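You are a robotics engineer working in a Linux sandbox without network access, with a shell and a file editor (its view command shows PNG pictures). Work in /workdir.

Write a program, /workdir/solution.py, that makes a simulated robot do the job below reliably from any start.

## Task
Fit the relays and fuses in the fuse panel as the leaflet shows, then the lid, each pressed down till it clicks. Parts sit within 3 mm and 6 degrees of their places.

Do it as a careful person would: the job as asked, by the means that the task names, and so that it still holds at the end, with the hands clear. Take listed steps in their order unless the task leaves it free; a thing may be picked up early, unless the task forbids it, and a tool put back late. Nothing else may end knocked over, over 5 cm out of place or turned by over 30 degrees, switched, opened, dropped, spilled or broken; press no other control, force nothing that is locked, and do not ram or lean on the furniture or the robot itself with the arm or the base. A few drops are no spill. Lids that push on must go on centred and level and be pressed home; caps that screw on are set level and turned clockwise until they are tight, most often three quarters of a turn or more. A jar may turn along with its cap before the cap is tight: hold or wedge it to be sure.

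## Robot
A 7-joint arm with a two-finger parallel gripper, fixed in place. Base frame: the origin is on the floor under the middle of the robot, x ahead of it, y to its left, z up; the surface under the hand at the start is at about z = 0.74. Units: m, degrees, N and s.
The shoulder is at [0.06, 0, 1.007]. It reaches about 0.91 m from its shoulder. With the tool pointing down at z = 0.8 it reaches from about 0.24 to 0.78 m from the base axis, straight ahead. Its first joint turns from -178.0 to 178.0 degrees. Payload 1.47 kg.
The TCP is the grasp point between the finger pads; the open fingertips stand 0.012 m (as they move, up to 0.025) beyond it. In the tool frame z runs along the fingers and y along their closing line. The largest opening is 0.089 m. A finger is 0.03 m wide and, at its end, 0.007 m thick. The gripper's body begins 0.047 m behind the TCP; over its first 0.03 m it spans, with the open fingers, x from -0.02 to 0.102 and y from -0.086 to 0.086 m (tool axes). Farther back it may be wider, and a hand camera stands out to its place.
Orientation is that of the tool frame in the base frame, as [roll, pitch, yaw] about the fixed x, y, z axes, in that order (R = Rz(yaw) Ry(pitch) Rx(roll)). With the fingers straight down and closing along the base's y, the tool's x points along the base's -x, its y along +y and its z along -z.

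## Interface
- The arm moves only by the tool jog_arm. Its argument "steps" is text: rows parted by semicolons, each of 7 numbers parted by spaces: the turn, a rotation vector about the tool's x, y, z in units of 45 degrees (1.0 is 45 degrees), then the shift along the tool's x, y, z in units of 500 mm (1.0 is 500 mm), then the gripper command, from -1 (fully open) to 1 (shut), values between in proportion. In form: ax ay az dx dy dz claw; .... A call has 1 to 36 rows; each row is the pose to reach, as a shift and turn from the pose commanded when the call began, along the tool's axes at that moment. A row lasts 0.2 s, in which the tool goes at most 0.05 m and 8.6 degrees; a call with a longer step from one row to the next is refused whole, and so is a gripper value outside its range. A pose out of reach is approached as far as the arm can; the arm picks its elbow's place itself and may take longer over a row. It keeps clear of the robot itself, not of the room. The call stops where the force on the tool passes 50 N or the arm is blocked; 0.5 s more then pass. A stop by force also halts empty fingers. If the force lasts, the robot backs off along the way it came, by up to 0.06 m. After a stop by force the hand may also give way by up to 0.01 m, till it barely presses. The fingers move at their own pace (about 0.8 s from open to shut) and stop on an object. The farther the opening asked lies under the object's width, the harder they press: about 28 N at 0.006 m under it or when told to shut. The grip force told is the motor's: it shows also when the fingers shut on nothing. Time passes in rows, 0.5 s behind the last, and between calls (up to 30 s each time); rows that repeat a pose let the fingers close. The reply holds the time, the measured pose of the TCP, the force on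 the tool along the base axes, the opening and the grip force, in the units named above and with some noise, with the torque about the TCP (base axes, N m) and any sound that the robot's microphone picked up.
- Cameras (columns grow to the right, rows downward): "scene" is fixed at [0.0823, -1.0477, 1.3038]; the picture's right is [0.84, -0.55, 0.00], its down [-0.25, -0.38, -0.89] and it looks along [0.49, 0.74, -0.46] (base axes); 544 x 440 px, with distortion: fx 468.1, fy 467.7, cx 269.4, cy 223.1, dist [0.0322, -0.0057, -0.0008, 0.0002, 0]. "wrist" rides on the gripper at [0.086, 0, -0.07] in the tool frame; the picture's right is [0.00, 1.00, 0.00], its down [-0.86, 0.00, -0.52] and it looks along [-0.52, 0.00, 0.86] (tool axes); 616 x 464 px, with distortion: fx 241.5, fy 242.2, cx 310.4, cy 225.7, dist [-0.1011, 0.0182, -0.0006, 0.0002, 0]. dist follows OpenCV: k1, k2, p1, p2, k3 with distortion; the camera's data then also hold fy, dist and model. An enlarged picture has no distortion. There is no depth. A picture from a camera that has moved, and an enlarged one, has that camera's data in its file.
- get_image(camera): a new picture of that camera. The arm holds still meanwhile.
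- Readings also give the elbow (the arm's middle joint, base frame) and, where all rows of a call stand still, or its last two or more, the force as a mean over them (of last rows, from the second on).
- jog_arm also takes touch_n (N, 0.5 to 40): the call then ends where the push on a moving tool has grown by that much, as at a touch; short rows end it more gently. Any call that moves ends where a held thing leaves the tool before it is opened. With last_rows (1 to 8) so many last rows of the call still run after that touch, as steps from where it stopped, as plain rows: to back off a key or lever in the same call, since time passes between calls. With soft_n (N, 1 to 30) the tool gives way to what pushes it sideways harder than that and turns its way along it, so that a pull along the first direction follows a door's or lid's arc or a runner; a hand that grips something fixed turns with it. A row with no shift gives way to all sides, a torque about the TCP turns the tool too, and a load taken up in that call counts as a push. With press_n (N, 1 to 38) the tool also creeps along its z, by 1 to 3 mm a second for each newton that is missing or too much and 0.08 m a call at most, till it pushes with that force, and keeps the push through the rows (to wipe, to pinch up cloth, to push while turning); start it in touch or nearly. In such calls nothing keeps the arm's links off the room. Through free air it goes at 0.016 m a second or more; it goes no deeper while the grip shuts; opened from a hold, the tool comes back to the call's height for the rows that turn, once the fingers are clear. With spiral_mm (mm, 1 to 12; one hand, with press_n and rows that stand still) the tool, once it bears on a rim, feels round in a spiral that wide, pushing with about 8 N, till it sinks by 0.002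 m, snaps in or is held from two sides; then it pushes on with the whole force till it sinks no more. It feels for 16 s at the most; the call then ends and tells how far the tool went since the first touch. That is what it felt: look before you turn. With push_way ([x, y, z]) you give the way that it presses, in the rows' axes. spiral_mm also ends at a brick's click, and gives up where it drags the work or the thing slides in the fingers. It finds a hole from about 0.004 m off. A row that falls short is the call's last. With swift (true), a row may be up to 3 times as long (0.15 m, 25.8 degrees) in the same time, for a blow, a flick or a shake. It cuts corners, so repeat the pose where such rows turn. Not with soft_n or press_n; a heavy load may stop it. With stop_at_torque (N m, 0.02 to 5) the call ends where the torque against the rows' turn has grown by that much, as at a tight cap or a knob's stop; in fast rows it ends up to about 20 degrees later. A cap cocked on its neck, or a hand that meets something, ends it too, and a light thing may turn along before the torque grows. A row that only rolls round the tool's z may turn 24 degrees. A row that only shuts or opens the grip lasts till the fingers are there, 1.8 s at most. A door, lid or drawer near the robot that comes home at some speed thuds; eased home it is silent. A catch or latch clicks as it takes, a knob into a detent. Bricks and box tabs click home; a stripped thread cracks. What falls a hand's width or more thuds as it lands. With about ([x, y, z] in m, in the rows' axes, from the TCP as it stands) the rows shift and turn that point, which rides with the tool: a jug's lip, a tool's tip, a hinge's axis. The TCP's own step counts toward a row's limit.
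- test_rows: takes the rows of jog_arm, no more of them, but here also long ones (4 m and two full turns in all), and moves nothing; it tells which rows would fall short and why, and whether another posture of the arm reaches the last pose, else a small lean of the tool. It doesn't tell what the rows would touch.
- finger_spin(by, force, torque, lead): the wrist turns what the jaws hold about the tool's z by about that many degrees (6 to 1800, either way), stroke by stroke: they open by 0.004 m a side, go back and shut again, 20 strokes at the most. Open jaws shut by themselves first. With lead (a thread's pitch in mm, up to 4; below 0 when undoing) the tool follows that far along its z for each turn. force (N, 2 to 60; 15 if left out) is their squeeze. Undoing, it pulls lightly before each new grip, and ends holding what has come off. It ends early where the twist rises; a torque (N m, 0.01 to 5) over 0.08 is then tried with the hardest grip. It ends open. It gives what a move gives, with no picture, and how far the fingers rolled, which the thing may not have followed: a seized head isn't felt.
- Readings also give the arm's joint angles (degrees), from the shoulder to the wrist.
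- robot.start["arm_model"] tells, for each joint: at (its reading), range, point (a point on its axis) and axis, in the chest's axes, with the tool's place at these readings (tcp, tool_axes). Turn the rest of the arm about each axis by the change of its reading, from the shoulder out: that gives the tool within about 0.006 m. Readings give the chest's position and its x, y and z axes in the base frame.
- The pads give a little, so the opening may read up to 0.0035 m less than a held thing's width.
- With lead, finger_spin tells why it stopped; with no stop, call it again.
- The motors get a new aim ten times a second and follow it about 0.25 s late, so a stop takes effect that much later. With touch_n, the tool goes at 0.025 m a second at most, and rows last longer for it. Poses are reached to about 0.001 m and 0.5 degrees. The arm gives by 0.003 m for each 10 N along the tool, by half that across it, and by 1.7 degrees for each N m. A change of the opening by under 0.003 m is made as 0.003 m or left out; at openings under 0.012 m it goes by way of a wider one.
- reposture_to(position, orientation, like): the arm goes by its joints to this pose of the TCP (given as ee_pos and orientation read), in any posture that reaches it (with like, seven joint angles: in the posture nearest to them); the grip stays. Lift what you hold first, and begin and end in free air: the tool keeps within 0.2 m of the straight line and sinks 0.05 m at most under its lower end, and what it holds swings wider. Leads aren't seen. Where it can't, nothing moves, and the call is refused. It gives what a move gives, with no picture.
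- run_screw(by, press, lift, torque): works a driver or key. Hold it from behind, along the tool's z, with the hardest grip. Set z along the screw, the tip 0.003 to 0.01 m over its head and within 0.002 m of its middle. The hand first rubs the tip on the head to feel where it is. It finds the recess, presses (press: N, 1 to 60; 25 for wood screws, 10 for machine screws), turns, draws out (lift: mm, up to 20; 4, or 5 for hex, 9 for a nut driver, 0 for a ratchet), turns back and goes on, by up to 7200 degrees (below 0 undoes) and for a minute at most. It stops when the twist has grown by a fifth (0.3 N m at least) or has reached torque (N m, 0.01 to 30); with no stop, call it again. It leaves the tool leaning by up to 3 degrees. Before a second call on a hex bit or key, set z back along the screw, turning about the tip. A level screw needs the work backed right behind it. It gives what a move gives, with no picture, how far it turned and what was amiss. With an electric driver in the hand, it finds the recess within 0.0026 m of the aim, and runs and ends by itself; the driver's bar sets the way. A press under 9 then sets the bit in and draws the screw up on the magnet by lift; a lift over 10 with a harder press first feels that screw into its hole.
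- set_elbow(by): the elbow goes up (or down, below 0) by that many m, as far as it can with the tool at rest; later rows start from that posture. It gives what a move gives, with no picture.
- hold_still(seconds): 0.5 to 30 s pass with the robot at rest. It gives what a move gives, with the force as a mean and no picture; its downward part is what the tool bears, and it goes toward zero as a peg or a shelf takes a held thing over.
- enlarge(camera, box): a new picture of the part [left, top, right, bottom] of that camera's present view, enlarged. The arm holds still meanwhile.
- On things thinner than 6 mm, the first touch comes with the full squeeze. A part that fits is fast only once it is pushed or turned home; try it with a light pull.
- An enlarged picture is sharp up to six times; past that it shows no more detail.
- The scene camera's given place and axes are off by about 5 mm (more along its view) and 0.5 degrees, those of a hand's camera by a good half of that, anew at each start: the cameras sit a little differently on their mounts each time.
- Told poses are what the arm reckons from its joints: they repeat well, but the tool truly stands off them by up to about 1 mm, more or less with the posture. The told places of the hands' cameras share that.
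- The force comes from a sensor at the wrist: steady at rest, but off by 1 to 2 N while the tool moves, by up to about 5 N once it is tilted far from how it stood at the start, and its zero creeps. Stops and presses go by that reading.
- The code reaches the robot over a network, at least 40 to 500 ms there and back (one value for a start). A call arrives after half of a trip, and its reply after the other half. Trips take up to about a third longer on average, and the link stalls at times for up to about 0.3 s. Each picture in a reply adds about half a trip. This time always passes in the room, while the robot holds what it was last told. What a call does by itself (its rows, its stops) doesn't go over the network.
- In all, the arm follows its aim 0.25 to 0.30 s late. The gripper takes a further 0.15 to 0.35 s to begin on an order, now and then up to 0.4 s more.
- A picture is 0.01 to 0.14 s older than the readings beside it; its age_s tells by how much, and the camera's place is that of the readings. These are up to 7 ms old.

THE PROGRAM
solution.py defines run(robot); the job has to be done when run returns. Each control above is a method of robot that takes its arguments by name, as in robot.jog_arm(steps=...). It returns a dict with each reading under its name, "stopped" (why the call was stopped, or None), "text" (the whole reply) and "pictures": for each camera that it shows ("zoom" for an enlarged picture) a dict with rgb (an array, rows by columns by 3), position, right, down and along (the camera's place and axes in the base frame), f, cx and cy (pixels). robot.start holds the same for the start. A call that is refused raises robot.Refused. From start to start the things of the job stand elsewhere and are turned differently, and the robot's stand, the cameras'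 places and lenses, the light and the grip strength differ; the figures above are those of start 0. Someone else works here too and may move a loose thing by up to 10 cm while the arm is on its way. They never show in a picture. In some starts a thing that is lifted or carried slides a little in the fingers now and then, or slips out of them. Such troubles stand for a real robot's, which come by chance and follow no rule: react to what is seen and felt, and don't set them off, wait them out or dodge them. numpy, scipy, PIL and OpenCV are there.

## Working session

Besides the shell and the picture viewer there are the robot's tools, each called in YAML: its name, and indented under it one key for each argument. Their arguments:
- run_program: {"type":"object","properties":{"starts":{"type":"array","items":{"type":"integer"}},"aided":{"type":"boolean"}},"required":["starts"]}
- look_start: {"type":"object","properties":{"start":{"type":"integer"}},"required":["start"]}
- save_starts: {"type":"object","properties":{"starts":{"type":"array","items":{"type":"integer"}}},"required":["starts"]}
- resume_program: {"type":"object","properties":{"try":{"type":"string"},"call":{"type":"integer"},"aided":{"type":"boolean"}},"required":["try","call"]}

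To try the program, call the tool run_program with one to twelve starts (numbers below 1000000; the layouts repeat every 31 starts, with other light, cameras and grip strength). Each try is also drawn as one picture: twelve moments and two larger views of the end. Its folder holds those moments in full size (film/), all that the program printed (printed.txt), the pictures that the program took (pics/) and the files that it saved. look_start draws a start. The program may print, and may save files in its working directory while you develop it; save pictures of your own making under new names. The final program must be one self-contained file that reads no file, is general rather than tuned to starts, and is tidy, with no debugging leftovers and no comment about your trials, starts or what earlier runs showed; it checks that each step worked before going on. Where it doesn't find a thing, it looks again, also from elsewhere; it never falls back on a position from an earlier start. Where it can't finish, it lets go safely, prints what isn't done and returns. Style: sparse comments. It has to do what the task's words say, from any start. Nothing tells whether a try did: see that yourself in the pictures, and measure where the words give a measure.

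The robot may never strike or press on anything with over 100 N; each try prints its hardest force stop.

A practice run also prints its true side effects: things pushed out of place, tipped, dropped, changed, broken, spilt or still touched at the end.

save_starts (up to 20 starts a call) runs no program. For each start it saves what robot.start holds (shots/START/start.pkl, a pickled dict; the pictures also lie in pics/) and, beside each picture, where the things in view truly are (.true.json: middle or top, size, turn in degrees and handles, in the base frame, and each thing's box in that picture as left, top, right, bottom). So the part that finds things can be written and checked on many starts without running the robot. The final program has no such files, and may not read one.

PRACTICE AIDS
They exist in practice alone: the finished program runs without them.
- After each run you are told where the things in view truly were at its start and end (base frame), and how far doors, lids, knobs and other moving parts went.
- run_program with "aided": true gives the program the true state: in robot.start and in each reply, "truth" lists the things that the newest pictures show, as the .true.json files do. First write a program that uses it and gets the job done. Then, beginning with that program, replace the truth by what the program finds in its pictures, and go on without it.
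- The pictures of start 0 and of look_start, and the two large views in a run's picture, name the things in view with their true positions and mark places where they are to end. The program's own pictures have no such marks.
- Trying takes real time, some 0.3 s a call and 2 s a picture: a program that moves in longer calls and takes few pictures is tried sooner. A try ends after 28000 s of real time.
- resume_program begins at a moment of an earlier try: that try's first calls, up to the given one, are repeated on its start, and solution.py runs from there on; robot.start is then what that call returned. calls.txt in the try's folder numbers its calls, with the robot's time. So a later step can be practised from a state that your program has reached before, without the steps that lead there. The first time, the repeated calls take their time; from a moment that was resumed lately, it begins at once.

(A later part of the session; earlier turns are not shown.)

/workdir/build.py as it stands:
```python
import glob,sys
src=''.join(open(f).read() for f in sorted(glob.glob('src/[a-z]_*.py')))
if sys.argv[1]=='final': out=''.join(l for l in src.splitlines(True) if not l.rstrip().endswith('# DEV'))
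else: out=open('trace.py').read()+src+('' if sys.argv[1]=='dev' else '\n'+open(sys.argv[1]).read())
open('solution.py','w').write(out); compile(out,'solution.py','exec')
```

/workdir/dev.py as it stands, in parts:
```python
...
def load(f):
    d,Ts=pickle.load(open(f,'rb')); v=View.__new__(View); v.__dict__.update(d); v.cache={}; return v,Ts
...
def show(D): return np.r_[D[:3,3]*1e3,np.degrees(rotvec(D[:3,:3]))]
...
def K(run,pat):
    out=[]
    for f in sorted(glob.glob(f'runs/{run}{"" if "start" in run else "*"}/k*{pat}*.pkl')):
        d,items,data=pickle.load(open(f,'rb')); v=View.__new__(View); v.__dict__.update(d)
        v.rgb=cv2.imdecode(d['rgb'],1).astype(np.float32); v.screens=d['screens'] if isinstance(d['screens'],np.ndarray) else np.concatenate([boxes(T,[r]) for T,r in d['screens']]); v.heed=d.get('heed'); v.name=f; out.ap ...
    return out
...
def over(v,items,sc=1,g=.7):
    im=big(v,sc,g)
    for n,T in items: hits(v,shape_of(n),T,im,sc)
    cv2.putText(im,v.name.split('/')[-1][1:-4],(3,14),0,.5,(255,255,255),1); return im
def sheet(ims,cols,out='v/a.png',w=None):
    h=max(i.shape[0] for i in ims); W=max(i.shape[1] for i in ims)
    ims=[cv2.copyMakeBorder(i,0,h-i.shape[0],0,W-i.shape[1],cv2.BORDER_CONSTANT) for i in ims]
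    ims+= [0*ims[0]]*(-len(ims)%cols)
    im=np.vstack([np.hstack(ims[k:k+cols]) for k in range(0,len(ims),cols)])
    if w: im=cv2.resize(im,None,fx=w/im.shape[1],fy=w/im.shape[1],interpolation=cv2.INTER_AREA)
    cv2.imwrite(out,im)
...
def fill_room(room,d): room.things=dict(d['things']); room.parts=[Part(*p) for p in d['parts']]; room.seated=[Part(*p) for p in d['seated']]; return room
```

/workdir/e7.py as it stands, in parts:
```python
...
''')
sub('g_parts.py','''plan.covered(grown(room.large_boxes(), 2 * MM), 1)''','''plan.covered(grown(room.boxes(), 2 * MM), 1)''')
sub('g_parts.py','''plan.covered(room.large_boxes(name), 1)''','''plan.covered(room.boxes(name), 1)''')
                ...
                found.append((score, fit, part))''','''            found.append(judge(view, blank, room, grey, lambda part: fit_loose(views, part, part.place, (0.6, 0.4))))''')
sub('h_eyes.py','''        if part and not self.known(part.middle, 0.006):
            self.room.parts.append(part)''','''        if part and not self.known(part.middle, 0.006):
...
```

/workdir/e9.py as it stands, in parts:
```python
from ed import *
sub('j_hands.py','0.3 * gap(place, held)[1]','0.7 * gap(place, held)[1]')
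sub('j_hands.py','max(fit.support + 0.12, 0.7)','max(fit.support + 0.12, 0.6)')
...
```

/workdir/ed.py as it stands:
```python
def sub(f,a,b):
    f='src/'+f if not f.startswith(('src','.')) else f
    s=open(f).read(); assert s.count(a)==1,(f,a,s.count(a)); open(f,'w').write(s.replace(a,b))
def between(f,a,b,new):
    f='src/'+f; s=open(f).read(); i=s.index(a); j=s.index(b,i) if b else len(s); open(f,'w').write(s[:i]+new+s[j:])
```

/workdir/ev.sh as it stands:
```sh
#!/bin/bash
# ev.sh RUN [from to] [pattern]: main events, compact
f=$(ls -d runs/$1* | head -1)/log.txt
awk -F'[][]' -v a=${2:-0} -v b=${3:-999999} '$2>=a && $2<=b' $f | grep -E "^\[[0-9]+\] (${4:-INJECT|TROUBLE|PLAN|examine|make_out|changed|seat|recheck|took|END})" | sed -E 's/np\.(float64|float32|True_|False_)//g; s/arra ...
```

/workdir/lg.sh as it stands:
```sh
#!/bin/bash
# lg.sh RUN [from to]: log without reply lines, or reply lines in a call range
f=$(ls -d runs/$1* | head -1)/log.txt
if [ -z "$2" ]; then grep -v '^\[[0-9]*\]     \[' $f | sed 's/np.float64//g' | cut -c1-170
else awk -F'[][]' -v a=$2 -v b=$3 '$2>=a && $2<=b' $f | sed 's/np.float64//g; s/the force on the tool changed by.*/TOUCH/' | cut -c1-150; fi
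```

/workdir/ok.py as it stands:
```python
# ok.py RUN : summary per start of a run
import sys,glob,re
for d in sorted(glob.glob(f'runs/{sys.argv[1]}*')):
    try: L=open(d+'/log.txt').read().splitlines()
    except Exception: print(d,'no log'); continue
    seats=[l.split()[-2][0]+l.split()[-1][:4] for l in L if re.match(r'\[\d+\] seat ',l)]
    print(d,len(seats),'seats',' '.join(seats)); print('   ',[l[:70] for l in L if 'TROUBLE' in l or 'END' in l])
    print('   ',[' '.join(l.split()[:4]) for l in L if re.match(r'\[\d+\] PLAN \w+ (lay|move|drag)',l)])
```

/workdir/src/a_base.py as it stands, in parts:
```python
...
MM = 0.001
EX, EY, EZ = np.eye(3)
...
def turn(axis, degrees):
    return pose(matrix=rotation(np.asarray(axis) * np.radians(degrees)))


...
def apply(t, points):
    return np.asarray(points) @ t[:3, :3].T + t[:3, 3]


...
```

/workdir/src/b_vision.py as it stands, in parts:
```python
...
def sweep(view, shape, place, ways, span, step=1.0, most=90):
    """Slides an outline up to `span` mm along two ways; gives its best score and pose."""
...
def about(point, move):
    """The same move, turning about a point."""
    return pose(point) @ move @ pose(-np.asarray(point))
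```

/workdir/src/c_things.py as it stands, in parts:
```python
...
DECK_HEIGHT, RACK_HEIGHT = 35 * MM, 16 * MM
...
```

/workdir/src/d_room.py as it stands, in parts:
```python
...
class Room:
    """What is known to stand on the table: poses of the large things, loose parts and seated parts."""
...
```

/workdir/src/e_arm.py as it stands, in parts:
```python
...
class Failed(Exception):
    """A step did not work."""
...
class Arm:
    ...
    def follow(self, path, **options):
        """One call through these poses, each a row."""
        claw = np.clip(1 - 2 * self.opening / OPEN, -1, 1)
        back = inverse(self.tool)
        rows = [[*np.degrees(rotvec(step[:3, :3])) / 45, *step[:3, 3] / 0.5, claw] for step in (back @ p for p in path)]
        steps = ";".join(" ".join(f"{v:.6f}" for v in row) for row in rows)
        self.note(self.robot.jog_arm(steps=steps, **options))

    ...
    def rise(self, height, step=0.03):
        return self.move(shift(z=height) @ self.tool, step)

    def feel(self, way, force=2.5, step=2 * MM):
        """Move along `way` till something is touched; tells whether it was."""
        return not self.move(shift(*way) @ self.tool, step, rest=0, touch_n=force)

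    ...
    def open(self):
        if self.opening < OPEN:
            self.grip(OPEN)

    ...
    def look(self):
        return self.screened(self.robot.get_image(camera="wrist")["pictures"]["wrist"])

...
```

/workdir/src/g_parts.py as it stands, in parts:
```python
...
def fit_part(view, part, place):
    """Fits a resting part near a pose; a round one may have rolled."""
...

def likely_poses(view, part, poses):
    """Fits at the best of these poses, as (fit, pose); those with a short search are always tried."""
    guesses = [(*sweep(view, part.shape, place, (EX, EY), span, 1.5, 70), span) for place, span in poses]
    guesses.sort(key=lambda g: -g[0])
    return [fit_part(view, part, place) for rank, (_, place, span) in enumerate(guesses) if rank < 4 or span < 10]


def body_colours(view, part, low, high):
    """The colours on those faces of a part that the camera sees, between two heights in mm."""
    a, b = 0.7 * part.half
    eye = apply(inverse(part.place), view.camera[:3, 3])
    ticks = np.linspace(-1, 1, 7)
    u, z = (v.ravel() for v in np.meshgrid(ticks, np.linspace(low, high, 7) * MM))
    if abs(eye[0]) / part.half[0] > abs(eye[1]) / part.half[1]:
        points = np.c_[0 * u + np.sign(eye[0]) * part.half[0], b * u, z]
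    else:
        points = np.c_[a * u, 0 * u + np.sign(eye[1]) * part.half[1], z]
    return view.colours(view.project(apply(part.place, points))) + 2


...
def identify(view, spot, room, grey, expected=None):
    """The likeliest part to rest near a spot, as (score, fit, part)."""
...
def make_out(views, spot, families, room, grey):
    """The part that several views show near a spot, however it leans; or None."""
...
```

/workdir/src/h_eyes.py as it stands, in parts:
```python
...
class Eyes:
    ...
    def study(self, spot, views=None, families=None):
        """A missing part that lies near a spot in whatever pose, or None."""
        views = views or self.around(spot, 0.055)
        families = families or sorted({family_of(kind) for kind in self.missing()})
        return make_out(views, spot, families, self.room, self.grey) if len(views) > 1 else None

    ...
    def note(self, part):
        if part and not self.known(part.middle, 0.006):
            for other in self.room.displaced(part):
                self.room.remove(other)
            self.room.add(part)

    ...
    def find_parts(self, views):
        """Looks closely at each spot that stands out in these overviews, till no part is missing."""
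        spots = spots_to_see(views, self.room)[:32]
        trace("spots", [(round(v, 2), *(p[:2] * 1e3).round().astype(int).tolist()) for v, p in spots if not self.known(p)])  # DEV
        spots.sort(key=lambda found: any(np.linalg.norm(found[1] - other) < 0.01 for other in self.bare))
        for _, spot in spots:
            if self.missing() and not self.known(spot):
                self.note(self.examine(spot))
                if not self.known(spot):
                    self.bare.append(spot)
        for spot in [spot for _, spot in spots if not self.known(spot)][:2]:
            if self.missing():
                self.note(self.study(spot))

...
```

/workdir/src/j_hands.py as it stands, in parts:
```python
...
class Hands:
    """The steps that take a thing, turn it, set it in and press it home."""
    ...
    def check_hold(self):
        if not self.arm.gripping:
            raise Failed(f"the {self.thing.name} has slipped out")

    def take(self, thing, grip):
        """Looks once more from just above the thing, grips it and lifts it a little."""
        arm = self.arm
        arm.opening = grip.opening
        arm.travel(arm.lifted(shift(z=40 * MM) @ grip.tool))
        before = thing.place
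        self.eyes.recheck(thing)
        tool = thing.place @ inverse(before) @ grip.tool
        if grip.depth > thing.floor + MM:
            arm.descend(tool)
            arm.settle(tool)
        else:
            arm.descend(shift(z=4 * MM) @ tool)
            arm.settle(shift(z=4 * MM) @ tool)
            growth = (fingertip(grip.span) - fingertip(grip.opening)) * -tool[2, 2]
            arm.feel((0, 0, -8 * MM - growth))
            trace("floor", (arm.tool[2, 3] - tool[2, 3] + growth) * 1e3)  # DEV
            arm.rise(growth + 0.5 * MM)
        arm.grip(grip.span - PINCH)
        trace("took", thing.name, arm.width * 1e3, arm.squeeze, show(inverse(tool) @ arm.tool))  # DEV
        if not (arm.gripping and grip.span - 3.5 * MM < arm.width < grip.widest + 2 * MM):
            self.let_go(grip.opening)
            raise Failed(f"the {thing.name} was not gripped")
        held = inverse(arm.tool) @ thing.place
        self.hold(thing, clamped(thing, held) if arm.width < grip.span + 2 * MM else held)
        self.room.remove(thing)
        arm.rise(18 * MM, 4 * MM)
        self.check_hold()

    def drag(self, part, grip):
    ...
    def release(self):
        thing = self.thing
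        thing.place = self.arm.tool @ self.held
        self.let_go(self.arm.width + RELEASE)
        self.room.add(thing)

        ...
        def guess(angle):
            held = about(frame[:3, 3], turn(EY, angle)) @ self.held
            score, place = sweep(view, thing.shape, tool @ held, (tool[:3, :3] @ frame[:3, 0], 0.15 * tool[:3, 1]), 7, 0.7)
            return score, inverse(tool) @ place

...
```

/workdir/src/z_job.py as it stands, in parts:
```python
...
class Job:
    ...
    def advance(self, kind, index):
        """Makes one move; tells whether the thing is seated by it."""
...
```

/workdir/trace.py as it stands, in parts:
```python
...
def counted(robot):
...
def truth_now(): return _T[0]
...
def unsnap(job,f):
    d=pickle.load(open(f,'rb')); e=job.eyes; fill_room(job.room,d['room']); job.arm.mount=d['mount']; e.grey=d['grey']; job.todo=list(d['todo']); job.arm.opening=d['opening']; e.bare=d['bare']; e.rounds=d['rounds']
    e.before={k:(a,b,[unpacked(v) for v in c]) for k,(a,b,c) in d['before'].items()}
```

run_program:
  starts: [39,52,54,55]
  aided: true

```text
start 39: the program ran to its end; ended at 2475 s after 986 calls; force stops 0; side effects: none; picture: runs/030_start39/film.png
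truly, at the start (base frame, m): blue sixty amp fuse middle [0.783, 0.339, 0.744], turned 62.0 degrees; yellow twenty amp fuse middle [0.692, 0.409, 0.744], turned 138.0 degrees; orange forty amp fuse middle [0.456, 0.369, 0.744], turned 107.0 degrees; green thirty amp fuse middle [0.748, 0.225, 0.744], turned -59.0 degrees; yellow twenty amp fuse middle [0.642, 0.205, 0.744], turned -69.0 degrees; red fifty amp fuse middle [0.574, 0.187, 0.744], turned -99.0 degrees; green thirty amp fuse middle [0.726, 0.078, 0.744], turned 45.0 degrees; yellow twenty amp fuse middle [0.439, 0.132, 0.744], turned -34.0 degrees; orange forty amp fuse middle [0.505, 0.054, 0.744], turned 114.0 degrees; black relay middle [0.73, -0.096, 0.754], turned -77.0 degrees; white relay middle [0.756, -0.002, 0.754], turned -138.0 degrees; black relay middle [0.65, -0.465, 0.754], turned 0.0 degrees; purple relay middle [0.628, -0.397, 0.754], turned -158.0 degrees; flasher relay middle [0.45, -0.319, 0.754], turned 18.0 degrees; panel lid middle [0.68, -0.258, 0.777], turned -76.0 degrees
truly, at the end (base frame, m): blue sixty amp fuse middle [0.581, 0.138, 0.779], turned -90.0 degrees; yellow twenty amp fuse middle [0.581, -0.016, 0.779], turned -90.0 degrees; orange forty amp fuse middle [0.581, 0.094, 0.779], turned -90.0 degrees; green thirty amp fuse middle [0.581, 0.072, 0.779], turned -90.0 degrees; yellow twenty amp fuse middle [0.582, 0.05, 0.779], turned 90.0 degrees; red fifty amp fuse middle [0.581, 0.028, 0.779], turned -90.0 degrees; green thirty amp fuse middle [0.58, 0.006, 0.779], turned -90.0 degrees; yellow twenty amp fuse middle [0.581, 0.116, 0.779], turned -90.0 degrees; orange forty amp fuse middle [0.581, -0.038, 0.779], turned -90.0 degrees; black relay middle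 [0.632, 0.05, 0.782], turned -90.0 degrees; white relay middle [0.632, 0.091, 0.782], turned -90.0 degrees; black relay middle [0.632, 0.132, 0.783], turned 90.0 degrees; purple relay middle [0.632, 0.009, 0.782], turned -90.0 degrees; flasher relay middle [0.632, -0.032, 0.785], turned -90.0 degrees; panel lid middle [0.605, 0.05, 0.797], turned -90.0 degrees; leaflet middle [0.919, 0.068, 0.873], turned -96.0 degrees

start 52: the program ran to its end; ended at 2400 s after 968 calls; force stops 0; side effects: none; picture: runs/030_start52/film.png
truly, at the start (base frame, m): blue sixty amp fuse middle [0.616, 0.25, 0.746], turned 76.0 degrees; yellow twenty amp fuse middle [0.523, 0.201, 0.744], turned 93.0 degrees; orange forty amp fuse middle [0.742, 0.165, 0.744], turned 92.0 degrees; green thirty amp fuse middle [0.703, 0.292, 0.744], turned 62.0 degrees; yellow twenty amp fuse middle [0.662, 0.552, 0.744], turned -150.0 degrees; red fifty amp fuse middle [0.688, 0.382, 0.744], turned 85.0 degrees; green thirty amp fuse middle [0.566, 0.54, 0.744], turned -165.0 degrees; yellow twenty amp fuse middle [0.411, 0.149, 0.744], turned 99.0 degrees; orange forty amp fuse middle [0.722, 0.208, 0.744], turned -164.0 degrees; black relay middle [0.477, 0.126, 0.754], turned 42.0 degrees; white relay middle [0.718, 0.088, 0.754], turned 65.0 degrees; black relay middle [0.489, -0.027, 0.754], turned 85.0 degrees; purple relay middle [0.428, -0.371, 0.754], turned -94.0 degrees; flasher relay middle [0.421, -0.076, 0.754], turned 160.0 degrees; panel lid middle [0.708, -0.365, 0.777], turned 100.0 degrees
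truly, at the end (base frame, m): blue sixty amp fuse middle [0.582, 0.188, 0.779], turned -90.0 degrees; yellow twenty amp fuse middle [0.581, 0.034, 0.779], turned -90.0 degrees; orange forty amp fuse middle [0.581, 0.144, 0.779], turned -90.0 degrees; green thirty amp fuse middle [0.581, 0.056, 0.779], turned -90.0 degrees; yellow twenty amp fuse middle [0.58, 0.1, 0.779], turned -90.0 degrees; red fifty amp fuse middle [0.581, 0.078, 0.779], turned -90.0 degrees; green thirty amp fuse middle [0.581, 0.122, 0.779], turned -90.0 degrees; yellow twenty amp fuse middle [0.581, 0.166, 0.779], turned -90.0 degrees; orange forty amp fuse middle [0.581, 0.012, 0.779], turned -90.0 degrees; black relay middle [0.632, 0.101, 0.783], turned 90.0 degrees; white relay middle [0.631, 0.141, 0.782], turned -90.0 degrees; black relay middle [0.632, 0.182, 0.782], turned -90.0 degrees; purple relay middle [0.632, 0.059, 0.783], turned -90.0 degrees; flasher relay middle [0.632, 0.019, 0.785], turned -90.0 degrees; panel lid middle [0.605, 0.1, 0.797], turned 90.0 degrees; leaflet middle [0.912, 0.197, 0.873], turned -95.0 degrees

start 54: the program ran to its end; ended at 2931 s after 1201 calls; force stops 2, the hardest at 62 N; side effects: none; picture: runs/030_start54/film.png
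truly, at the start (base frame, m): blue sixty amp fuse middle [0.729, 0.324, 0.744], turned -122.0 degrees; yellow twenty amp fuse middle [0.746, 0.139, 0.744], turned -135.0 degrees; orange forty amp fuse middle [0.508, -0.143, 0.744], turned -72.0 degrees; green thirty amp fuse middle [0.352, 0.221, 0.744], turned -123.0 degrees; yellow twenty amp fuse middle [0.414, 0.305, 0.744], turned -45.0 degrees; red fifty amp fuse middle [0.423, 0.201, 0.744], turned -85.0 degrees; green thirty amp fuse middle [0.633, 0.188, 0.761], turned -180.0 degrees; yellow twenty amp fuse middle [0.473, 0.301, 0.744], turned 166.0 degrees; orange forty amp fuse middle [0.472, 0.139, 0.744], turned -18.0 degrees; black relay middle [0.427, -0.173, 0.754], turned 123.0 degrees; white relay middle [0.454, 0.022, 0.754], turned -68.0 degrees; black relay middle [0.652, -0.543, 0.754], turned 151.0 degrees; purple relay middle [0.553, -0.515, 0.754], turned 57.0 degrees; flasher relay middle [0.368, -0.047, 0.754], turned 125.0 degrees; panel lid middle [0.651, -0.256, 0.777], turned -110.0 degrees
truly, at the end (base frame, m): blue sixty amp fuse middle [0.729, 0.324, 0.744], turned -122.0 degrees; yellow twenty amp fuse middle [0.582, -0.066, 0.779], turned -90.0 degrees; orange forty amp fuse middle [0.508, -0.143, 0.744], turned -72.0 degrees; green thirty amp fuse middle [0.581, 0.022, 0.779], turned -90.0 degrees; yellow twenty amp fuse middle [0.581, 0.066, 0.779], turned -90.0 degrees; red fifty amp fuse middle [0.423, 0.201, 0.744], turned -85.0 degrees; green thirty amp fuse middle [0.633, 0.187, 0.766], turned -180.0 degrees; yellow twenty amp fuse middle [0.581, 0.0, 0.779], turned -90.0 degrees; orange forty amp fuse middle [0.472, 0.139, 0.744], turned -18.0 degrees; black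 relay middle [0.632, 0.0, 0.783], turned -90.0 degrees; white relay middle [0.632, 0.041, 0.782], turned -90.0 degrees; black relay middle [0.632, 0.082, 0.782], turned -90.0 degrees; purple relay middle [0.632, -0.041, 0.782], turned -90.0 degrees; flasher relay middle [0.632, -0.082, 0.785], turned -90.0 degrees; panel lid middle [0.651, -0.256, 0.777], turned -110.0 degrees; leaflet middle [0.924, 0.095, 0.873], turned -95.0 degrees
trouble: green no green fuse is to be seen
trouble: green the green fuse has slipped out
trouble: green the green fuse has slipped out
trouble: green the green fuse has slipped out
trouble: green the green fuse has slipped out
trouble: green the green fuse has slipped out
trouble: green the green fuse has slipped out
trouble: green the green fuse has slipped out
Stopped: the green fuse has slipped out. Not fitted: green fuse, orange fuse, orange fuse, red fuse, blue fuse, lid.

start 55: the program ran to its end; ended at 2391 s after 1035 calls; force stops 0; side effects: none; picture: runs/030_start55/film.png
truly, at the start (base frame, m): blue sixty amp fuse middle [0.476, 0.193, 0.744], turned -21.0 degrees; yellow twenty amp fuse middle [0.558, 0.19, 0.744], turned -98.0 degrees; orange forty amp fuse middle [0.485, 0.409, 0.744], turned 10.0 degrees; green thirty amp fuse middle [0.487, 0.136, 0.744], turned 176.0 degrees; yellow twenty amp fuse middle [0.681, 0.265, 0.744], turned -24.0 degrees; red fifty amp fuse middle [0.417, 0.229, 0.744], turned 114.0 degrees; green thirty amp fuse middle [0.674, 0.428, 0.744], turned -88.0 degrees; yellow twenty amp fuse middle [0.733, 0.204, 0.744], turned 151.0 degrees; orange forty amp fuse middle [0.751, 0.049, 0.744], turned 32.0 degrees; black relay middle [0.721, -0.258, 0.754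], turned 117.0 degrees; white relay middle [0.468, 0.074, 0.754], turned 157.0 degrees; black relay middle [0.68, -0.154, 0.754], turned 120.0 degrees; purple relay middle [0.62, -0.325, 0.754], turned 19.0 degrees; flasher relay middle [0.381, -0.091, 0.754], turned 66.0 degrees; panel lid middle [0.344, -0.27, 0.777], turned -91.0 degrees
truly, at the end (base frame, m): blue sixty amp fuse middle [0.581, 0.138, 0.779], turned -90.0 degrees; yellow twenty amp fuse middle [0.58, 0.116, 0.779], turned -90.0 degrees; orange forty amp fuse middle [0.58, 0.094, 0.779], turned -90.0 degrees; green thirty amp fuse middle [0.582, 0.006, 0.779], turned -90.0 degrees; yellow twenty amp fuse middle [0.581, -0.016, 0.78], turned -90.0 degrees; red fifty amp fuse middle [0.58, 0.028, 0.779], turned -90.0 degrees; green thirty amp fuse middle [0.58, 0.072, 0.78], turned -90.0 degrees; yellow twenty amp fuse middle [0.581, 0.05, 0.779], turned -90.0 degrees; orange forty amp fuse middle [0.582, -0.038, 0.779], turned -90.0 degrees; black relay middle [0.632, 0.05, 0.782], turned -90.0 degrees; white relay middle [0.632, 0.091, 0.782], turned -90.0 degrees; black relay middle [0.632, 0.132, 0.782], turned -90.0 degrees; purple relay middle [0.632, 0.009, 0.783], turned -90.0 degrees; flasher relay middle [0.632, -0.032, 0.785], turned -90.0 degrees; panel lid middle [0.605, 0.05, 0.797], turned -90.0 degrees; leaflet middle [0.93, 0.08, 0.873], turned -90.0 degrees
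trouble: red the red fuse was not gripped
```

```bash
cd /workdir; python3 ok.py 030
```

```text
runs/030_start39 15 seats T-0.6 T-1.0 T-1.2 T-1.1 T-1.5 T-0.7 T-0.8 T-0.6 T-1.4 T-0.1 T-1.1 T-1.6 T-0.3 T-1.1 T-0.8
    ['[986] END []']
    ['[86] PLAN black lay', '[148] PLAN black lay', '[285] PLAN purple lay', '[467] PLAN yellow lay', '[532] PLAN yellow lay', '[651] PLAN green lay', '[774] PLAN orange lay', '[851] PLAN red lay']
runs/030_start52 15 seats T-0.8 T-0.9 T-1.3 T-0.9 T-0.2 T-1.3 T-1.2 T-1.3 T-1.0 T-1.3 T-1.1 T-1.9 T-1.7 T-0.8 T-0.2
    ['[968] END []']
    ['[190] PLAN flasher lay', '[308] PLAN white lay', '[423] PLAN yellow lay', '[493] PLAN yellow lay', '[563] PLAN green lay', '[643] PLAN green lay', '[763] PLAN orange lay', '[880] PLAN blue lay']
runs/030_start54 9 seats T-1.8 T0.57 T-1.9 T-1.7 T-0.6 T-1.2 T-0.6 T-2.0 T-0.3
    ['[712] TROUBLE no green fuse is to be seen', '[907] TROUBLE the green fuse has slipped out', '[926] TROUBLE the green fuse has slipped out', '[946] TROUBLE the green fuse has slipped out', '[1008] TROUBLE the green fuse has slipped out', '[1076] TROUBLE the green fuse has slipped out', '[1143] TROUBLE the green fuse has slipped out', '[1198] TROUBLE the green fuse has slipped out', "[1201] END [('green', 6), ('orange', 2), ('orange', 8), ('red', 5), ('"]
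    ['[262] PLAN flasher lay', '[287] PLAN flasher lay', '[354] PLAN purple lay', '[587] PLAN yellow lay']
runs/030_start55 15 seats T-1.3 T-1.4 T-1.3 T-0.7 T-1.2 T-0.8 T-1.8 T0.23 T0.32 T-0.6 T-0.6 T-0.9 T-0.2 T-0.1 T-0.7
    ['[861] TROUBLE the red fuse was not gripped', '[1035] END []']
    ['[164] PLAN black lay', '[244] PLAN flasher lay', '[464] PLAN yellow lay', '[537] PLAN yellow lay', '[601] PLAN green lay', '[667] PLAN green lay', '[784] PLAN orange lay']
```

```bash
cd /workdir && ./lg.sh 030_start54 895 926 | cut -c1-175 | grep -v -E 'travel|heights' | head -44;  grep 'passed its limit' runs/030_start54/log.txt | cut -c1-130; W=200 ./ev.sh 030_start54 0 900 'examine|make_out' | grep -E '^\[[0-9]+\] \w+ \[ ?6[2-4][0-9] +(1[7-9][0-9]|20[0-9])' | cut -c1-190 | head
```

```text
[895]     [ 438.5 -669.6  884.9] F [-1.6 -1.   0.9] w 0.0888
[896] examine [ 459. -702.  756.] [ 471.79 -706.43  762.07  179.63   -0.28   -0.  ] [(6, 'blue', (0.49), -1), (3, 'white', (0.44), 1), (3, 'white', (0
[897]     [ 687.  -331.3  893.2] F [-1.7 -1.1  0.4] w 0.0888
[898]     [675.8  86.3 892.8] F [-1.5 -1.1  0.9] w 0.0888
[899]     [623.2 183.8 890.3] F [-1.5 -1.   0.7] w 0.0888
[900] examine [639. 189. 756.] [633.06 187.53 755.88   0.05   0.06  90.13] [(30, 'green', (0.88), 1), (9, 'yellow', (0.47), 0), (-2, 'flasher', (0.39)
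[900] PLAN green seat [633.06 187.53 755.88   0.05   0.06  90.13] grip [633.06 187.53 789.18 180.     0.2    0.  ] 0.029 0.041 None
[901]     [633.  187.8 857.3] F [-1.7 -0.7  0.8] w 0.0413
[902] recheck green fuse 0.941 37.3 [ 0.43  0.26  0.06  0.04 -0.   -0.11] (('green', np.True_), array([119.17,   0.53,   0.36,   1.15], dtype=float32)
[903]     [633.3 187.5 789.4] F [-1.7 -1.1  0.7] w 0.0413
[904]     [632.4 188.3 789.6] F [-1.7 -1.   0.7] w 0.0413
[905]     [632.4 187.9 788.6] F [-0.9 -1.3  0.9] w 0.0287
[905] took green fuse 28.7 28.1 [-0.42  0.06  0.64 -0.    0.34  0.02]
[906]     [632.2 187.7 789.1] F [ 17.5   3.  -28.4] w 0.0287
[907]     [631.9 188.4 841.4] F [-1.2 -1.1  0.4] w 0.0208 stopped in row 2: the held thing left the tool; the commande
[907] TROUBLE the green fuse has slipped out
[908]     [632.1 188.7 840.9] F [-1.6 -1.   0.7] w 0.0287
[909]     [631.5 188.2 860.7] F [-1.8 -1.3  0.7] w 0.0287
[910]     [631.6 188.2 861. ] F [-1.5 -1.2  0.5] w 0.0888
[911]     [616.8 184.3 908.3] F [-1.4 -0.9  0.6] w 0.0888
[912] examine [632.24 188.47 775.  ] [ 632.51  187.3   778.03 -127.29 -127.11    0.22] [(17, 'green', (0.59), -1), (7, 'yellow', (0.46), 0), (0, 'oran
[913]     [641.8 179.  901.3] F [-1.6 -0.7  0.9] w 0.0888
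[915]     [528.8 157.2 860. ] F [-0.8 -1.8  0.4] w 0.0888
[917]     [634.7 199.3 901.9] F [-1.2 -0.7  0.6] w 0.0888
[918] make_out [632.48 187.29 767.03] [(98, 'green', (0.89), (1.0)), (98, 'green', (0.89), (1.0)), (98, 'green', (0.89), (1.0))] ((np.float32(110.7000
[918] PLAN green seat [633.47 187.85 757.58   0.38   0.59 -90.14] grip [633.47 187.85 790.88 180.    -0.22  -0.  ] 0.029 0.041 None
[919]     [633.3 187.1 856.5] F [-1.7 -0.5  0.5] w 0.0413
[920] recheck green fuse 0.917 35.8 [ 0.03 -0.42 -0.01 -0.05 -0.02  0.11] (('green', np.True_), array([121.86,   0.55,   0.37,   1.14], dtype=float32)
[921]     [633.2 187.8 791.5] F [-1.  -0.5  0.7] w 0.0413
[922]     [633.  187.9 790.8] F [-1.2 -0.6  0.7] w 0.0413
[923]     [633.1 187.7 790.8] F [-2.2 -1.4  1.2] w 0.0287
[923] took green fuse 28.7 27.2 [0.01 0.14 0.07 0.02 0.15 0.37]
[924]     [633.  187.6 791.2] F [ 13.5   3.2 -27.7] w 0.0287
[925]     [630.  187.6 798.6] F [-0.5 -0.3  0. ] w 0.0287 stopped in row 1: the force on the tool passed its limit at 
[926]     [630.  187.3 822.5] F [-2.  -1.   1.3] w 0.0139 stopped in row 1: the held thing left the tool; the commande
[926] TROUBLE the green fuse has slipped out
[925]     [630.  187.6 798.6] F [-0.5 -0.3  0. ] w 0.0287 stopped in row 1: the force on the tool passed its limit at 
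[945]     [628.3 186.7 801.4] F [0.8 0.8 0.3] w 0.0287 stopped in row 2: the force on the tool passed its limit at 
[83] examine [639 189 756] [634 191 760 2.98 125 125] [(8, 'yellow', (0.46), 0), (-3, 'flasher', (0.38), -1), (-7, 'white', (0.35), 0)] [46 0.31 1.04 1.84] TRUE green [-2. -8.7 0.6] tilt 0 v
[142] make_out [639 189 756] [(-981, 'orange', (0.59), (-0.96)), (-985, 'yellow', (0.52), (-0.83)), (-992, 'yellow', (0.45), (-0.12))] (((34), (0.42), (0.64), (1.00)), 'TRUE green [-4.6 -0.5
[811] examine [642 189 756] [634 191 760 3.49 125 125] [(9, 'yellow', (0.47), 0), (7, 'yellow', (0.46), 0), (2, 'flasher', (0.42), -1)] [43 0.32 1.03 1.87] TRUE green [-2.1 -8.6 0.4] tilt 0 
[900] examine [639 189 756] [633 187 755 0.05 0.06 90] [(30, 'green', (0.88), 1), (9, 'yellow', (0.47), 0), (-2, 'flasher', (0.39), -1)] [107 0.5 0.46 1.08] TRUE green [-0.1 0.5 0.4] tilt 0 
```

```bash
cd /workdir && cat > t24.py <<'E'
from dev import *
ims=[]
for n in ('0083_examine','0811_examine','0900_examine','0142_study'):
    for v,items,d in K('030_start54',n): ims.append(over(v,items))
sheet(ims,3,w=1500)
E
python3 t24.py; sed -n '895,903p' runs/030_start54/calls.txt; tail -2 runs/030_start54/calls.txt
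```

```text
895 2194.4 s jog_arm
896 2199.4 s jog_arm
897 2201.5 s jog_arm
898 2201.5 s enlarge
899 2205.8 s jog_arm
900 2205.9 s enlarge
901 2209.6 s jog_arm
902 2210.6 s jog_arm
903 2213.6 s jog_arm
1196 2929.1 s jog_arm
1197 2930.5 s jog_arm
```

View /workdir/v/a.png

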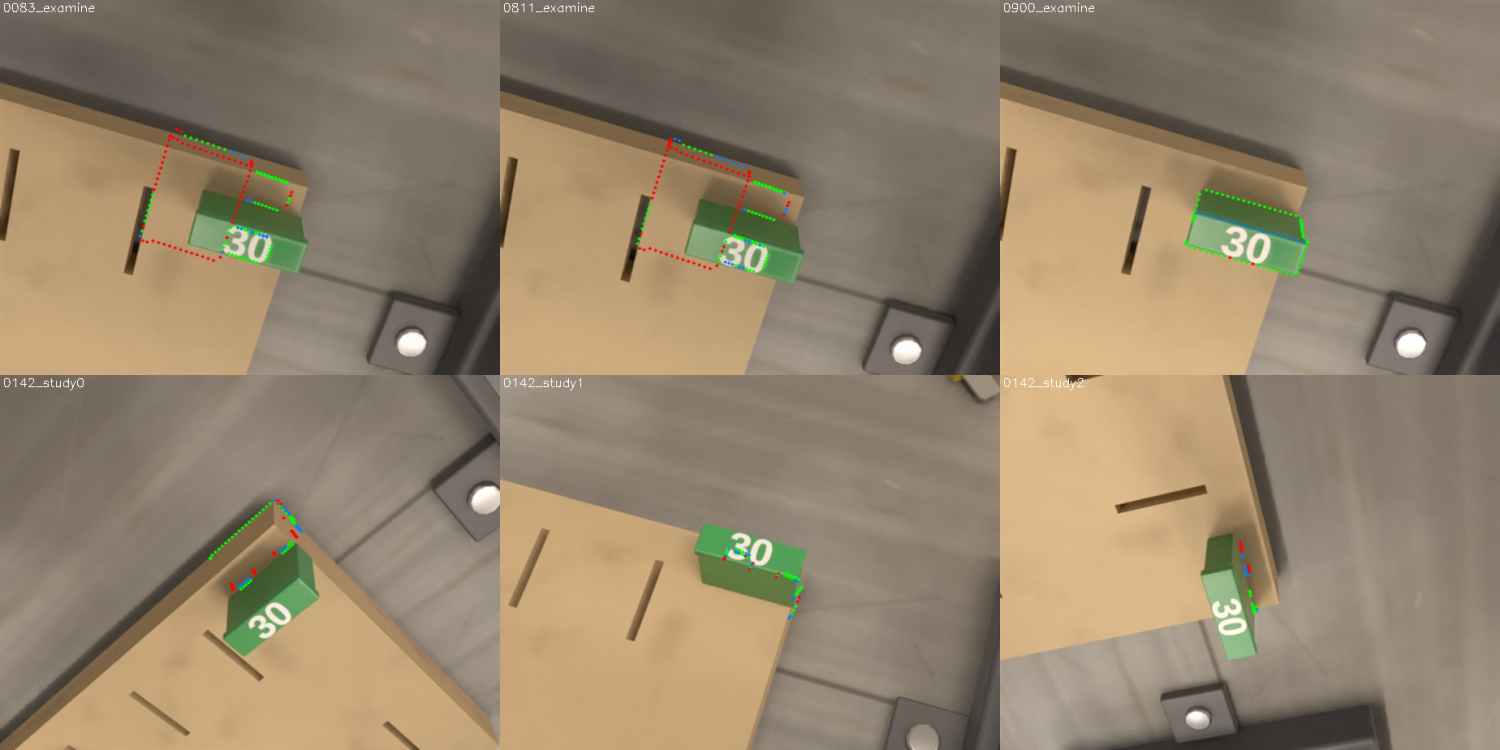

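```bash
cd /workdir && cat > e10.py <<'E'
from ed import *
between('g_parts.py','def likely_poses(','\n\ndef body_colours','''def likely_poses(view, part, poses):
    """Fits at the best of these poses for each side that may be up, as (fit, pose); short searches all count."""
    guesses = [(*sweep(view, part.shape, place, (EX, EY), span, 1.5, 70), span) for place, span in poses]
    guesses.sort(key=lambda guess: -guess[0])
    sides, fits = [], []
    for rank, (_, place, span) in enumerate(guesses):
        side = round(place[2, 2]), abs(place[2, 0]) > 0.7
        if rank < 3 or span < 10 or sides.count(side) < 2:
            sides += [side] * (span >= 10)
            fits.append(fit_part(view, part, place))
    return fits
''')
sub('h_eyes.py','''                self.note(self.study(spot))''','''                raised = any(self.room.over(name, spot) for name in ("fuse rack", "relay rack"))
                self.note(self.study(spot + raised * RACK_HEIGHT * EZ))''')
sub('j_hands.py','''        arm.rise(18 * MM, 4 * MM)
        self.check_hold()
''','''        self.lift()

    def lift(self):
        """Lifts the held thing a little; one that sticks is rocked loose under a light pull."""
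        arm, clear = self.arm, self.arm.tool[2, 3] + 14 * MM
        arm.feel((0, 0, 18 * MM), 14, 4 * MM)
        for _ in range(6):
            self.check_hold()
            if arm.tool[2, 3] > clear:
                return
            foot = (arm.tool @ self.held)[:3, 3]
            path = [about(foot, turn(arm.tool[:3, 0], angle)) @ arm.tool for angle in (3, 6, 3, 0, -3, -6, -3, 0) * 3]
            arm.follow(path, press_n=18, push_way=arm.tool[2, :3].tolist())
        self.release()
        raise Failed("a part is stuck")
''')
E
python3 e10.py; cat > t25.py <<'E'
from dev import *
import time
for n in ('0083_examine','0811_examine'):
    for v,items,d in K('030_start54',n):
        room=Room(); room.things=d['things']; t=time.time(); identify(v,d['spot'],room,d['grey']); print([f[:4] for f in v.found[:3]],time.time()-t)
S=K('030_start54','0142_study'); d=S[0][2]; p=make_out([v for v,_,_ in S],d['spot']+RACK_HEIGHT*EZ,['fuse'],fill_room(Room(),d['room']),d['grey']); print(p and (p.kind,show(p.place)))
E
python3 t25.py; cat > h2.py <<'E'
def run(robot):
    robot=counted(robot); job=Job(robot); unsnap(job,'/workdir/runs/030_start54/s0900.pkl')
    try: job.advance('green',6)
    except Failed as e: print(e)
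E
python3 build.py h2.py
```

```text
[(30, 'green', np.float64(0.88), 1), (29, 'green', np.float64(0.88), 1), (18, 'green', np.float64(0.6), -1)] 3.1669836044311523
[(29, 'green', np.float64(0.87), 1), (29, 'green', np.float64(0.87), 1), (13, 'green', np.float64(0.54), -1)] 2.926771402359009
('green', array([633.56, 187.85, 756.59,   0.2 ,   0.37, -90.17]))
```

resume_program:
  try: "030_start54"
  call: 898
  aided: true

```text
start 54: the program crashed; ended at 2196 s after 0 calls; force stops 0; side effects: none; picture: runs/031_start54/film.png
truly, at the start (base frame, m): blue sixty amp fuse middle [0.729, 0.324, 0.744], turned -122.0 degrees; yellow twenty amp fuse middle [0.746, 0.139, 0.744], turned -135.0 degrees; orange forty amp fuse middle [0.508, -0.143, 0.744], turned -72.0 degrees; green thirty amp fuse middle [0.352, 0.221, 0.744], turned -123.0 degrees; yellow twenty amp fuse middle [0.414, 0.305, 0.744], turned -45.0 degrees; red fifty amp fuse middle [0.423, 0.201, 0.744], turned -85.0 degrees; green thirty amp fuse middle [0.633, 0.188, 0.761], turned -180.0 degrees; yellow twenty amp fuse middle [0.473, 0.301, 0.744], turned 166.0 degrees; orange forty amp fuse middle [0.472, 0.139, 0.744], turned -18.0 degrees; black relay middle [0.427, -0.173, 0.754], turned 123.0 degrees; white relay middle [0.454, 0.022, 0.754], turned -68.0 degrees; black relay middle [0.652, -0.543, 0.754], turned 151.0 degrees; purple relay middle [0.553, -0.515, 0.754], turned 57.0 degrees; flasher relay middle [0.368, -0.047, 0.754], turned 125.0 degrees; panel lid middle [0.651, -0.256, 0.777], turned -110.0 degrees
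truly, at the end (base frame, m): blue sixty amp fuse middle [0.729, 0.324, 0.744], turned -122.0 degrees; yellow twenty amp fuse middle [0.582, -0.066, 0.779], turned -90.0 degrees; orange forty amp fuse middle [0.508, -0.143, 0.744], turned -72.0 degrees; green thirty amp fuse middle [0.581, 0.022, 0.779], turned -90.0 degrees; yellow twenty amp fuse middle [0.581, 0.066, 0.779], turned -90.0 degrees; red fifty amp fuse middle [0.423, 0.201, 0.744], turned -85.0 degrees; green thirty amp fuse middle [0.633, 0.188, 0.761], turned -180.0 degrees; yellow twenty amp fuse middle [0.581, 0.0, 0.779], turned -90.0 degrees; orange forty amp fuse middle [0.472, 0.139, 0.744], turned -18.0 degrees; black relay middle [0.632, 0.0, 0.783], turned -90.0 degrees; white relay middle [0.632, 0.041, 0.782], turned -90.0 degrees; black relay middle [0.632, 0.082, 0.782], turned -90.0 degrees; purple relay middle [0.632, -0.041, 0.782], turned -90.0 degrees; flasher relay middle [0.632, -0.082, 0.785], turned -90.0 degrees; panel lid middle [0.651, -0.256, 0.777], turned -110.0 degrees; leaflet middle [0.924, 0.095, 0.873], turned -95.0 degrees
Traceback (most recent call last):
  File "solution.py", line 2385, in run
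    robot=counted(robot); job=Job(robot); unsnap(job,'/workdir/runs/030_start54/s0900.pkl')
                              ~~~^^^^^^^
  File "solution.py", line 2279, in __init__
    self.arm = Arm(robot, self.room)
               ~~~^^^^^^^^^^^^^^^^^^
  File "solution.py", line 855, in __init__
    self.lens = robot.start["pictures"]["wrist"]
                ~~~~~~~~~~~~~~~~~~~~~~~^^^^^^^^^
KeyError: 'wrist'
```

```bash
cd /workdir && ./lg.sh 031 0 40 | grep -v -E 'travel|heights' | cut -c1-160 | head -40
```

```text
awk: fatal: cannot open file `runs/031_start54/log.txt' for reading: No such file or directory
```

resume_program:
  try: "030_start54"
  call: 897
  aided: true

```text
start 54: the program crashed; ended at 2196 s after 0 calls; force stops 0; side effects: none; picture: runs/032_start54/film.png
truly, at the start (base frame, m): blue sixty amp fuse middle [0.729, 0.324, 0.744], turned -122.0 degrees; yellow twenty amp fuse middle [0.746, 0.139, 0.744], turned -135.0 degrees; orange forty amp fuse middle [0.508, -0.143, 0.744], turned -72.0 degrees; green thirty amp fuse middle [0.352, 0.221, 0.744], turned -123.0 degrees; yellow twenty amp fuse middle [0.414, 0.305, 0.744], turned -45.0 degrees; red fifty amp fuse middle [0.423, 0.201, 0.744], turned -85.0 degrees; green thirty amp fuse middle [0.633, 0.188, 0.761], turned -180.0 degrees; yellow twenty amp fuse middle [0.473, 0.301, 0.744], turned 166.0 degrees; orange forty amp fuse middle [0.472, 0.139, 0.744], turned -18.0 degrees; black relay middle [0.427, -0.173, 0.754], turned 123.0 degrees; white relay middle [0.454, 0.022, 0.754], turned -68.0 degrees; black relay middle [0.652, -0.543, 0.754], turned 151.0 degrees; purple relay middle [0.553, -0.515, 0.754], turned 57.0 degrees; flasher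 relay middle [0.368, -0.047, 0.754], turned 125.0 degrees; panel lid middle [0.651, -0.256, 0.777], turned -110.0 degrees
truly, at the end (base frame, m): blue sixty amp fuse middle [0.729, 0.324, 0.744], turned -122.0 degrees; yellow twenty amp fuse middle [0.582, -0.066, 0.779], turned -90.0 degrees; orange forty amp fuse middle [0.508, -0.143, 0.744], turned -72.0 degrees; green thirty amp fuse middle [0.581, 0.022, 0.779], turned -90.0 degrees; yellow twenty amp fuse middle [0.581, 0.066, 0.779], turned -90.0 degrees; red fifty amp fuse middle [0.423, 0.201, 0.744], turned -85.0 degrees; green thirty amp fuse middle [0.633, 0.188, 0.761], turned -180.0 degrees; yellow twenty amp fuse middle [0.581, 0.0, 0.779], turned -90.0 degrees; orange forty amp fuse middle [0.472, 0.139, 0.744], turned -18.0 degrees; black relay middle [0.632, 0.0, 0.783], turned -90.0 degrees; white relay middle [0.632, 0.041, 0.782], turned -90.0 degrees; black relay middle [0.632, 0.082, 0.782], turned -90.0 degrees; purple relay middle [0.632, -0.041, 0.782], turned -90.0 degrees; flasher relay middle [0.632, -0.082, 0.785], turned -90.0 degrees; panel lid middle [0.651, -0.256, 0.777], turned -110.0 degrees; leaflet middle [0.924, 0.095, 0.873], turned -95.0 degrees
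Traceback (most recent call last):
  File "solution.py", line 2385, in run
    robot=counted(robot); job=Job(robot); unsnap(job,'/workdir/runs/030_start54/s0900.pkl')
                              ~~~^^^^^^^
  File "solution.py", line 2279, in __init__
    self.arm = Arm(robot, self.room)
               ~~~^^^^^^^^^^^^^^^^^^
  File "solution.py", line 855, in __init__
    self.lens = robot.start["pictures"]["wrist"]
                ~~~~~~~~~~~~~~~~~~~~~~~^^^^^^^^^
KeyError: 'wrist'
```

```bash
cd /workdir && ls runs | tail -3; ./lg.sh 032 0 40 | grep -v -E 'travel|heights' | cut -c1-160 | head -40
```

```text
030_start55
031_start54
032_start54awk: fatal: cannot open file `runs/032_start54/log.txt' for reading: No such file or directory
```

```bash
cd /workdir && ls shots | head -3; cat >> trace.py <<'E'
def resumed(robot,f):
    st=robot.start
    if 'arm_model' not in st: st['arm_model']=pickle.load(open('/workdir/shots/0/start.pkl','rb'))['arm_model']
    st.update(robot.get_image(camera='wrist'))
    job=Job(counted(robot)); unsnap(job,'/workdir/runs/'+f); return job
E
cat > h2.py <<'E'
def run(robot):
    job=resumed(robot,'030_start54/s0900.pkl')
    try: job.advance('green',6)
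    except Failed as e: print(e)
E
python3 build.py h2.py
```

```text
0
1
10
```

resume_program:
  try: "030_start54"
  call: 897
  aided: true

```text
start 54: the program ran to its end; ended at 2211 s after 8 calls; force stops 0; side effects: none; picture: runs/033_start54/film.png
truly, at the start (base frame, m): blue sixty amp fuse middle [0.729, 0.324, 0.744], turned -122.0 degrees; yellow twenty amp fuse middle [0.746, 0.139, 0.744], turned -135.0 degrees; orange forty amp fuse middle [0.508, -0.143, 0.744], turned -72.0 degrees; green thirty amp fuse middle [0.352, 0.221, 0.744], turned -123.0 degrees; yellow twenty amp fuse middle [0.414, 0.305, 0.744], turned -45.0 degrees; red fifty amp fuse middle [0.423, 0.201, 0.744], turned -85.0 degrees; green thirty amp fuse middle [0.633, 0.188, 0.761], turned -180.0 degrees; yellow twenty amp fuse middle [0.473, 0.301, 0.744], turned 166.0 degrees; orange forty amp fuse middle [0.472, 0.139, 0.744], turned -18.0 degrees; black relay middle [0.427, -0.173, 0.754], turned 123.0 degrees; white relay middle [0.454, 0.022, 0.754], turned -68.0 degrees; black relay middle [0.652, -0.543, 0.754], turned 151.0 degrees; purple relay middle [0.553, -0.515, 0.754], turned 57.0 degrees; flasher relay middle [0.368, -0.047, 0.754], turned 125.0 degrees; panel lid middle [0.651, -0.256, 0.777], turned -110.0 degrees
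truly, at the end (base frame, m): blue sixty amp fuse middle [0.729, 0.324, 0.744], turned -122.0 degrees; yellow twenty amp fuse middle [0.582, -0.066, 0.779], turned -90.0 degrees; orange forty amp fuse middle [0.508, -0.143, 0.744], turned -72.0 degrees; green thirty amp fuse middle [0.581, 0.022, 0.779], turned -90.0 degrees; yellow twenty amp fuse middle [0.581, 0.066, 0.779], turned -90.0 degrees; red fifty amp fuse middle [0.423, 0.201, 0.744], turned -85.0 degrees; green thirty amp fuse middle [0.633, 0.188, 0.762], turned -180.0 degrees; yellow twenty amp fuse middle [0.581, 0.0, 0.779], turned -90.0 degrees; orange forty amp fuse middle [0.472, 0.139, 0.744], turned -18.0 degrees; black relay middle [0.632, 0.0, 0.783], turned -90.0 degrees; white relay middle [0.632, 0.041, 0.782], turned -90.0 degrees; black relay middle [0.632, 0.082, 0.782], turned -90.0 degrees; purple relay middle [0.632, -0.041, 0.782], turned -90.0 degrees; flasher relay middle [0.632, -0.082, 0.785], turned -90.0 degrees; panel lid middle [0.651, -0.256, 0.777], turned -110.0 degrees; leaflet middle [0.924, 0.095, 0.873], turned -95.0 degrees
the green fuse has slipped out
```

```bash
cd /workdir && ./lg.sh 033 0 40 | grep -v -E 'travel|heights' | cut -c1-160 | head -40
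```

```text
[0] PLAN green seat [633.06 187.53 755.88   0.05   0.06  90.13] grip [633.06 187.53 789.18 180.     0.2    0.  ] 0.029 0.041 None
[1]     [633.5 186.9 856.7] F [-1.5 -0.9  0.8] w 0.0413
[2] recheck green fuse 0.943 37.5 [ 0.35  0.32  0.05  0.05 -0.   -0.15] (('green', np.True_), array([121.96,   0.54,   0.35,   1.11], dtype=float32))
[3]     [632.8 187.7 789.1] F [-1.3 -1.   0.5] w 0.0413
[4]     [632.4 188.2 789.3] F [-1.7 -1.   0.7] w 0.0413
[5]     [632.3 188.1 789.3] F [-1.8 -1.1  1. ] w 0.0287
[5] took green fuse 28.7 27.3 [-0.46 -0.22 -0.07 -0.4   0.25 -0.02]
[6]     [632.3 188.  789.4] F [-1.4 -1.1  1.1] w 0.0287 stopped in row 4: TOUCH
[7]     [632.4 193.5 811.7] F [-1.  -1.   1.4] w 0.0208 stopped in row 23: the held thing left the tool; the command
```

```bash
cd /workdir && cat > h2.py <<'E'
def lift(self):
    arm=self.arm
    def tz():
        arm.look(); T=truth_now(); T=T['things'] if isinstance(T,dict) else T
        return [(t['centre'],t.get('tilt')) for t in T if 'green' in t['name'] and t['centre'][1]>.1]
    print('start',tz(),arm.tool[2,3])
    for P,A in ((3,8),(3,12),(6,12),(6,12),(6,12),(6,16),(6,16)):
        foot=apply(arm.tool@self.held,(0,0,-.006))
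        path=[about(foot,turn(arm.tool[:3,0],a*A))@arm.tool for a in (.5,1,1,.5,0,-.5,-1,-1,-.5,0)*2]
        arm.follow(path,press_n=P,push_way=arm.tool[2,:3].tolist())
        print(P,A,tz(),arm.tool[:3,3].round(4),arm.force,arm.width,arm.stopped)
        if not arm.gripping or arm.tool[2,3]>.81: break
    raise Failed('done')
Hands.lift=lift
def run(robot):
    job=resumed(robot,'030_start54/s0900.pkl')
    try: job.advance('green',6)
    except Failed as e: print(e)
E
python3 build.py h2.py
```

```text
(no output)
```

resume_program:
  try: "030_start54"
  call: 897
  aided: true

```text
start 54: the program ran to its end; ended at 2212 s after 11 calls; force stops 0; side effects: none; picture: runs/034_start54/film.png
truly, at the start (base frame, m): blue sixty amp fuse middle [0.729, 0.324, 0.744], turned -122.0 degrees; yellow twenty amp fuse middle [0.746, 0.139, 0.744], turned -135.0 degrees; orange forty amp fuse middle [0.508, -0.143, 0.744], turned -72.0 degrees; green thirty amp fuse middle [0.352, 0.221, 0.744], turned -123.0 degrees; yellow twenty amp fuse middle [0.414, 0.305, 0.744], turned -45.0 degrees; red fifty amp fuse middle [0.423, 0.201, 0.744], turned -85.0 degrees; green thirty amp fuse middle [0.633, 0.188, 0.761], turned -180.0 degrees; yellow twenty amp fuse middle [0.473, 0.301, 0.744], turned 166.0 degrees; orange forty amp fuse middle [0.472, 0.139, 0.744], turned -18.0 degrees; black relay middle [0.427, -0.173, 0.754], turned 123.0 degrees; white relay middle [0.454, 0.022, 0.754], turned -68.0 degrees; black relay middle [0.652, -0.543, 0.754], turned 151.0 degrees; purple relay middle [0.553, -0.515, 0.754], turned 57.0 degrees; flasher relay middle [0.368, -0.047, 0.754], turned 125.0 degrees; panel lid middle [0.651, -0.256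, 0.777], turned -110.0 degrees
truly, at the end (base frame, m): blue sixty amp fuse middle [0.729, 0.324, 0.744], turned -122.0 degrees; yellow twenty amp fuse middle [0.582, -0.066, 0.779], turned -90.0 degrees; orange forty amp fuse middle [0.508, -0.143, 0.744], turned -72.0 degrees; green thirty amp fuse middle [0.581, 0.022, 0.779], turned -90.0 degrees; yellow twenty amp fuse middle [0.581, 0.066, 0.779], turned -90.0 degrees; red fifty amp fuse middle [0.423, 0.201, 0.744], turned -85.0 degrees; green thirty amp fuse middle [0.633, 0.188, 0.761], turned -180.0 degrees; yellow twenty amp fuse middle [0.581, 0.0, 0.779], turned -90.0 degrees; orange forty amp fuse middle [0.472, 0.139, 0.744], turned -18.0 degrees; black relay middle [0.632, 0.0, 0.783], turned -90.0 degrees; white relay middle [0.632, 0.041, 0.782], turned -90.0 degrees; black relay middle [0.632, 0.082, 0.782], turned -90.0 degrees; purple relay middle [0.632, -0.041, 0.782], turned -90.0 degrees; flasher relay middle [0.632, -0.082, 0.785], turned -90.0 degrees; panel lid middle [0.651, -0.256, 0.777], turned -110.0 degrees; leaflet middle [0.924, 0.095, 0.873], turned -95.0 degrees
start [([0.633, 0.188, 0.761], 0)] 0.7893
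3 8 [([0.633, 0.188, 0.761], 0)] [0.63 0.19 0.8 ] [-3.7 -1.6 -0.2] 0.0287 None
3 12 [([0.633, 0.188, 0.761], 0)] [0.64 0.2  0.8 ] [-1.2 -1.1  0.5] 0.0208 stopped in row 9: the held thing left the tool; the commanded pose is now the measured one
done
```

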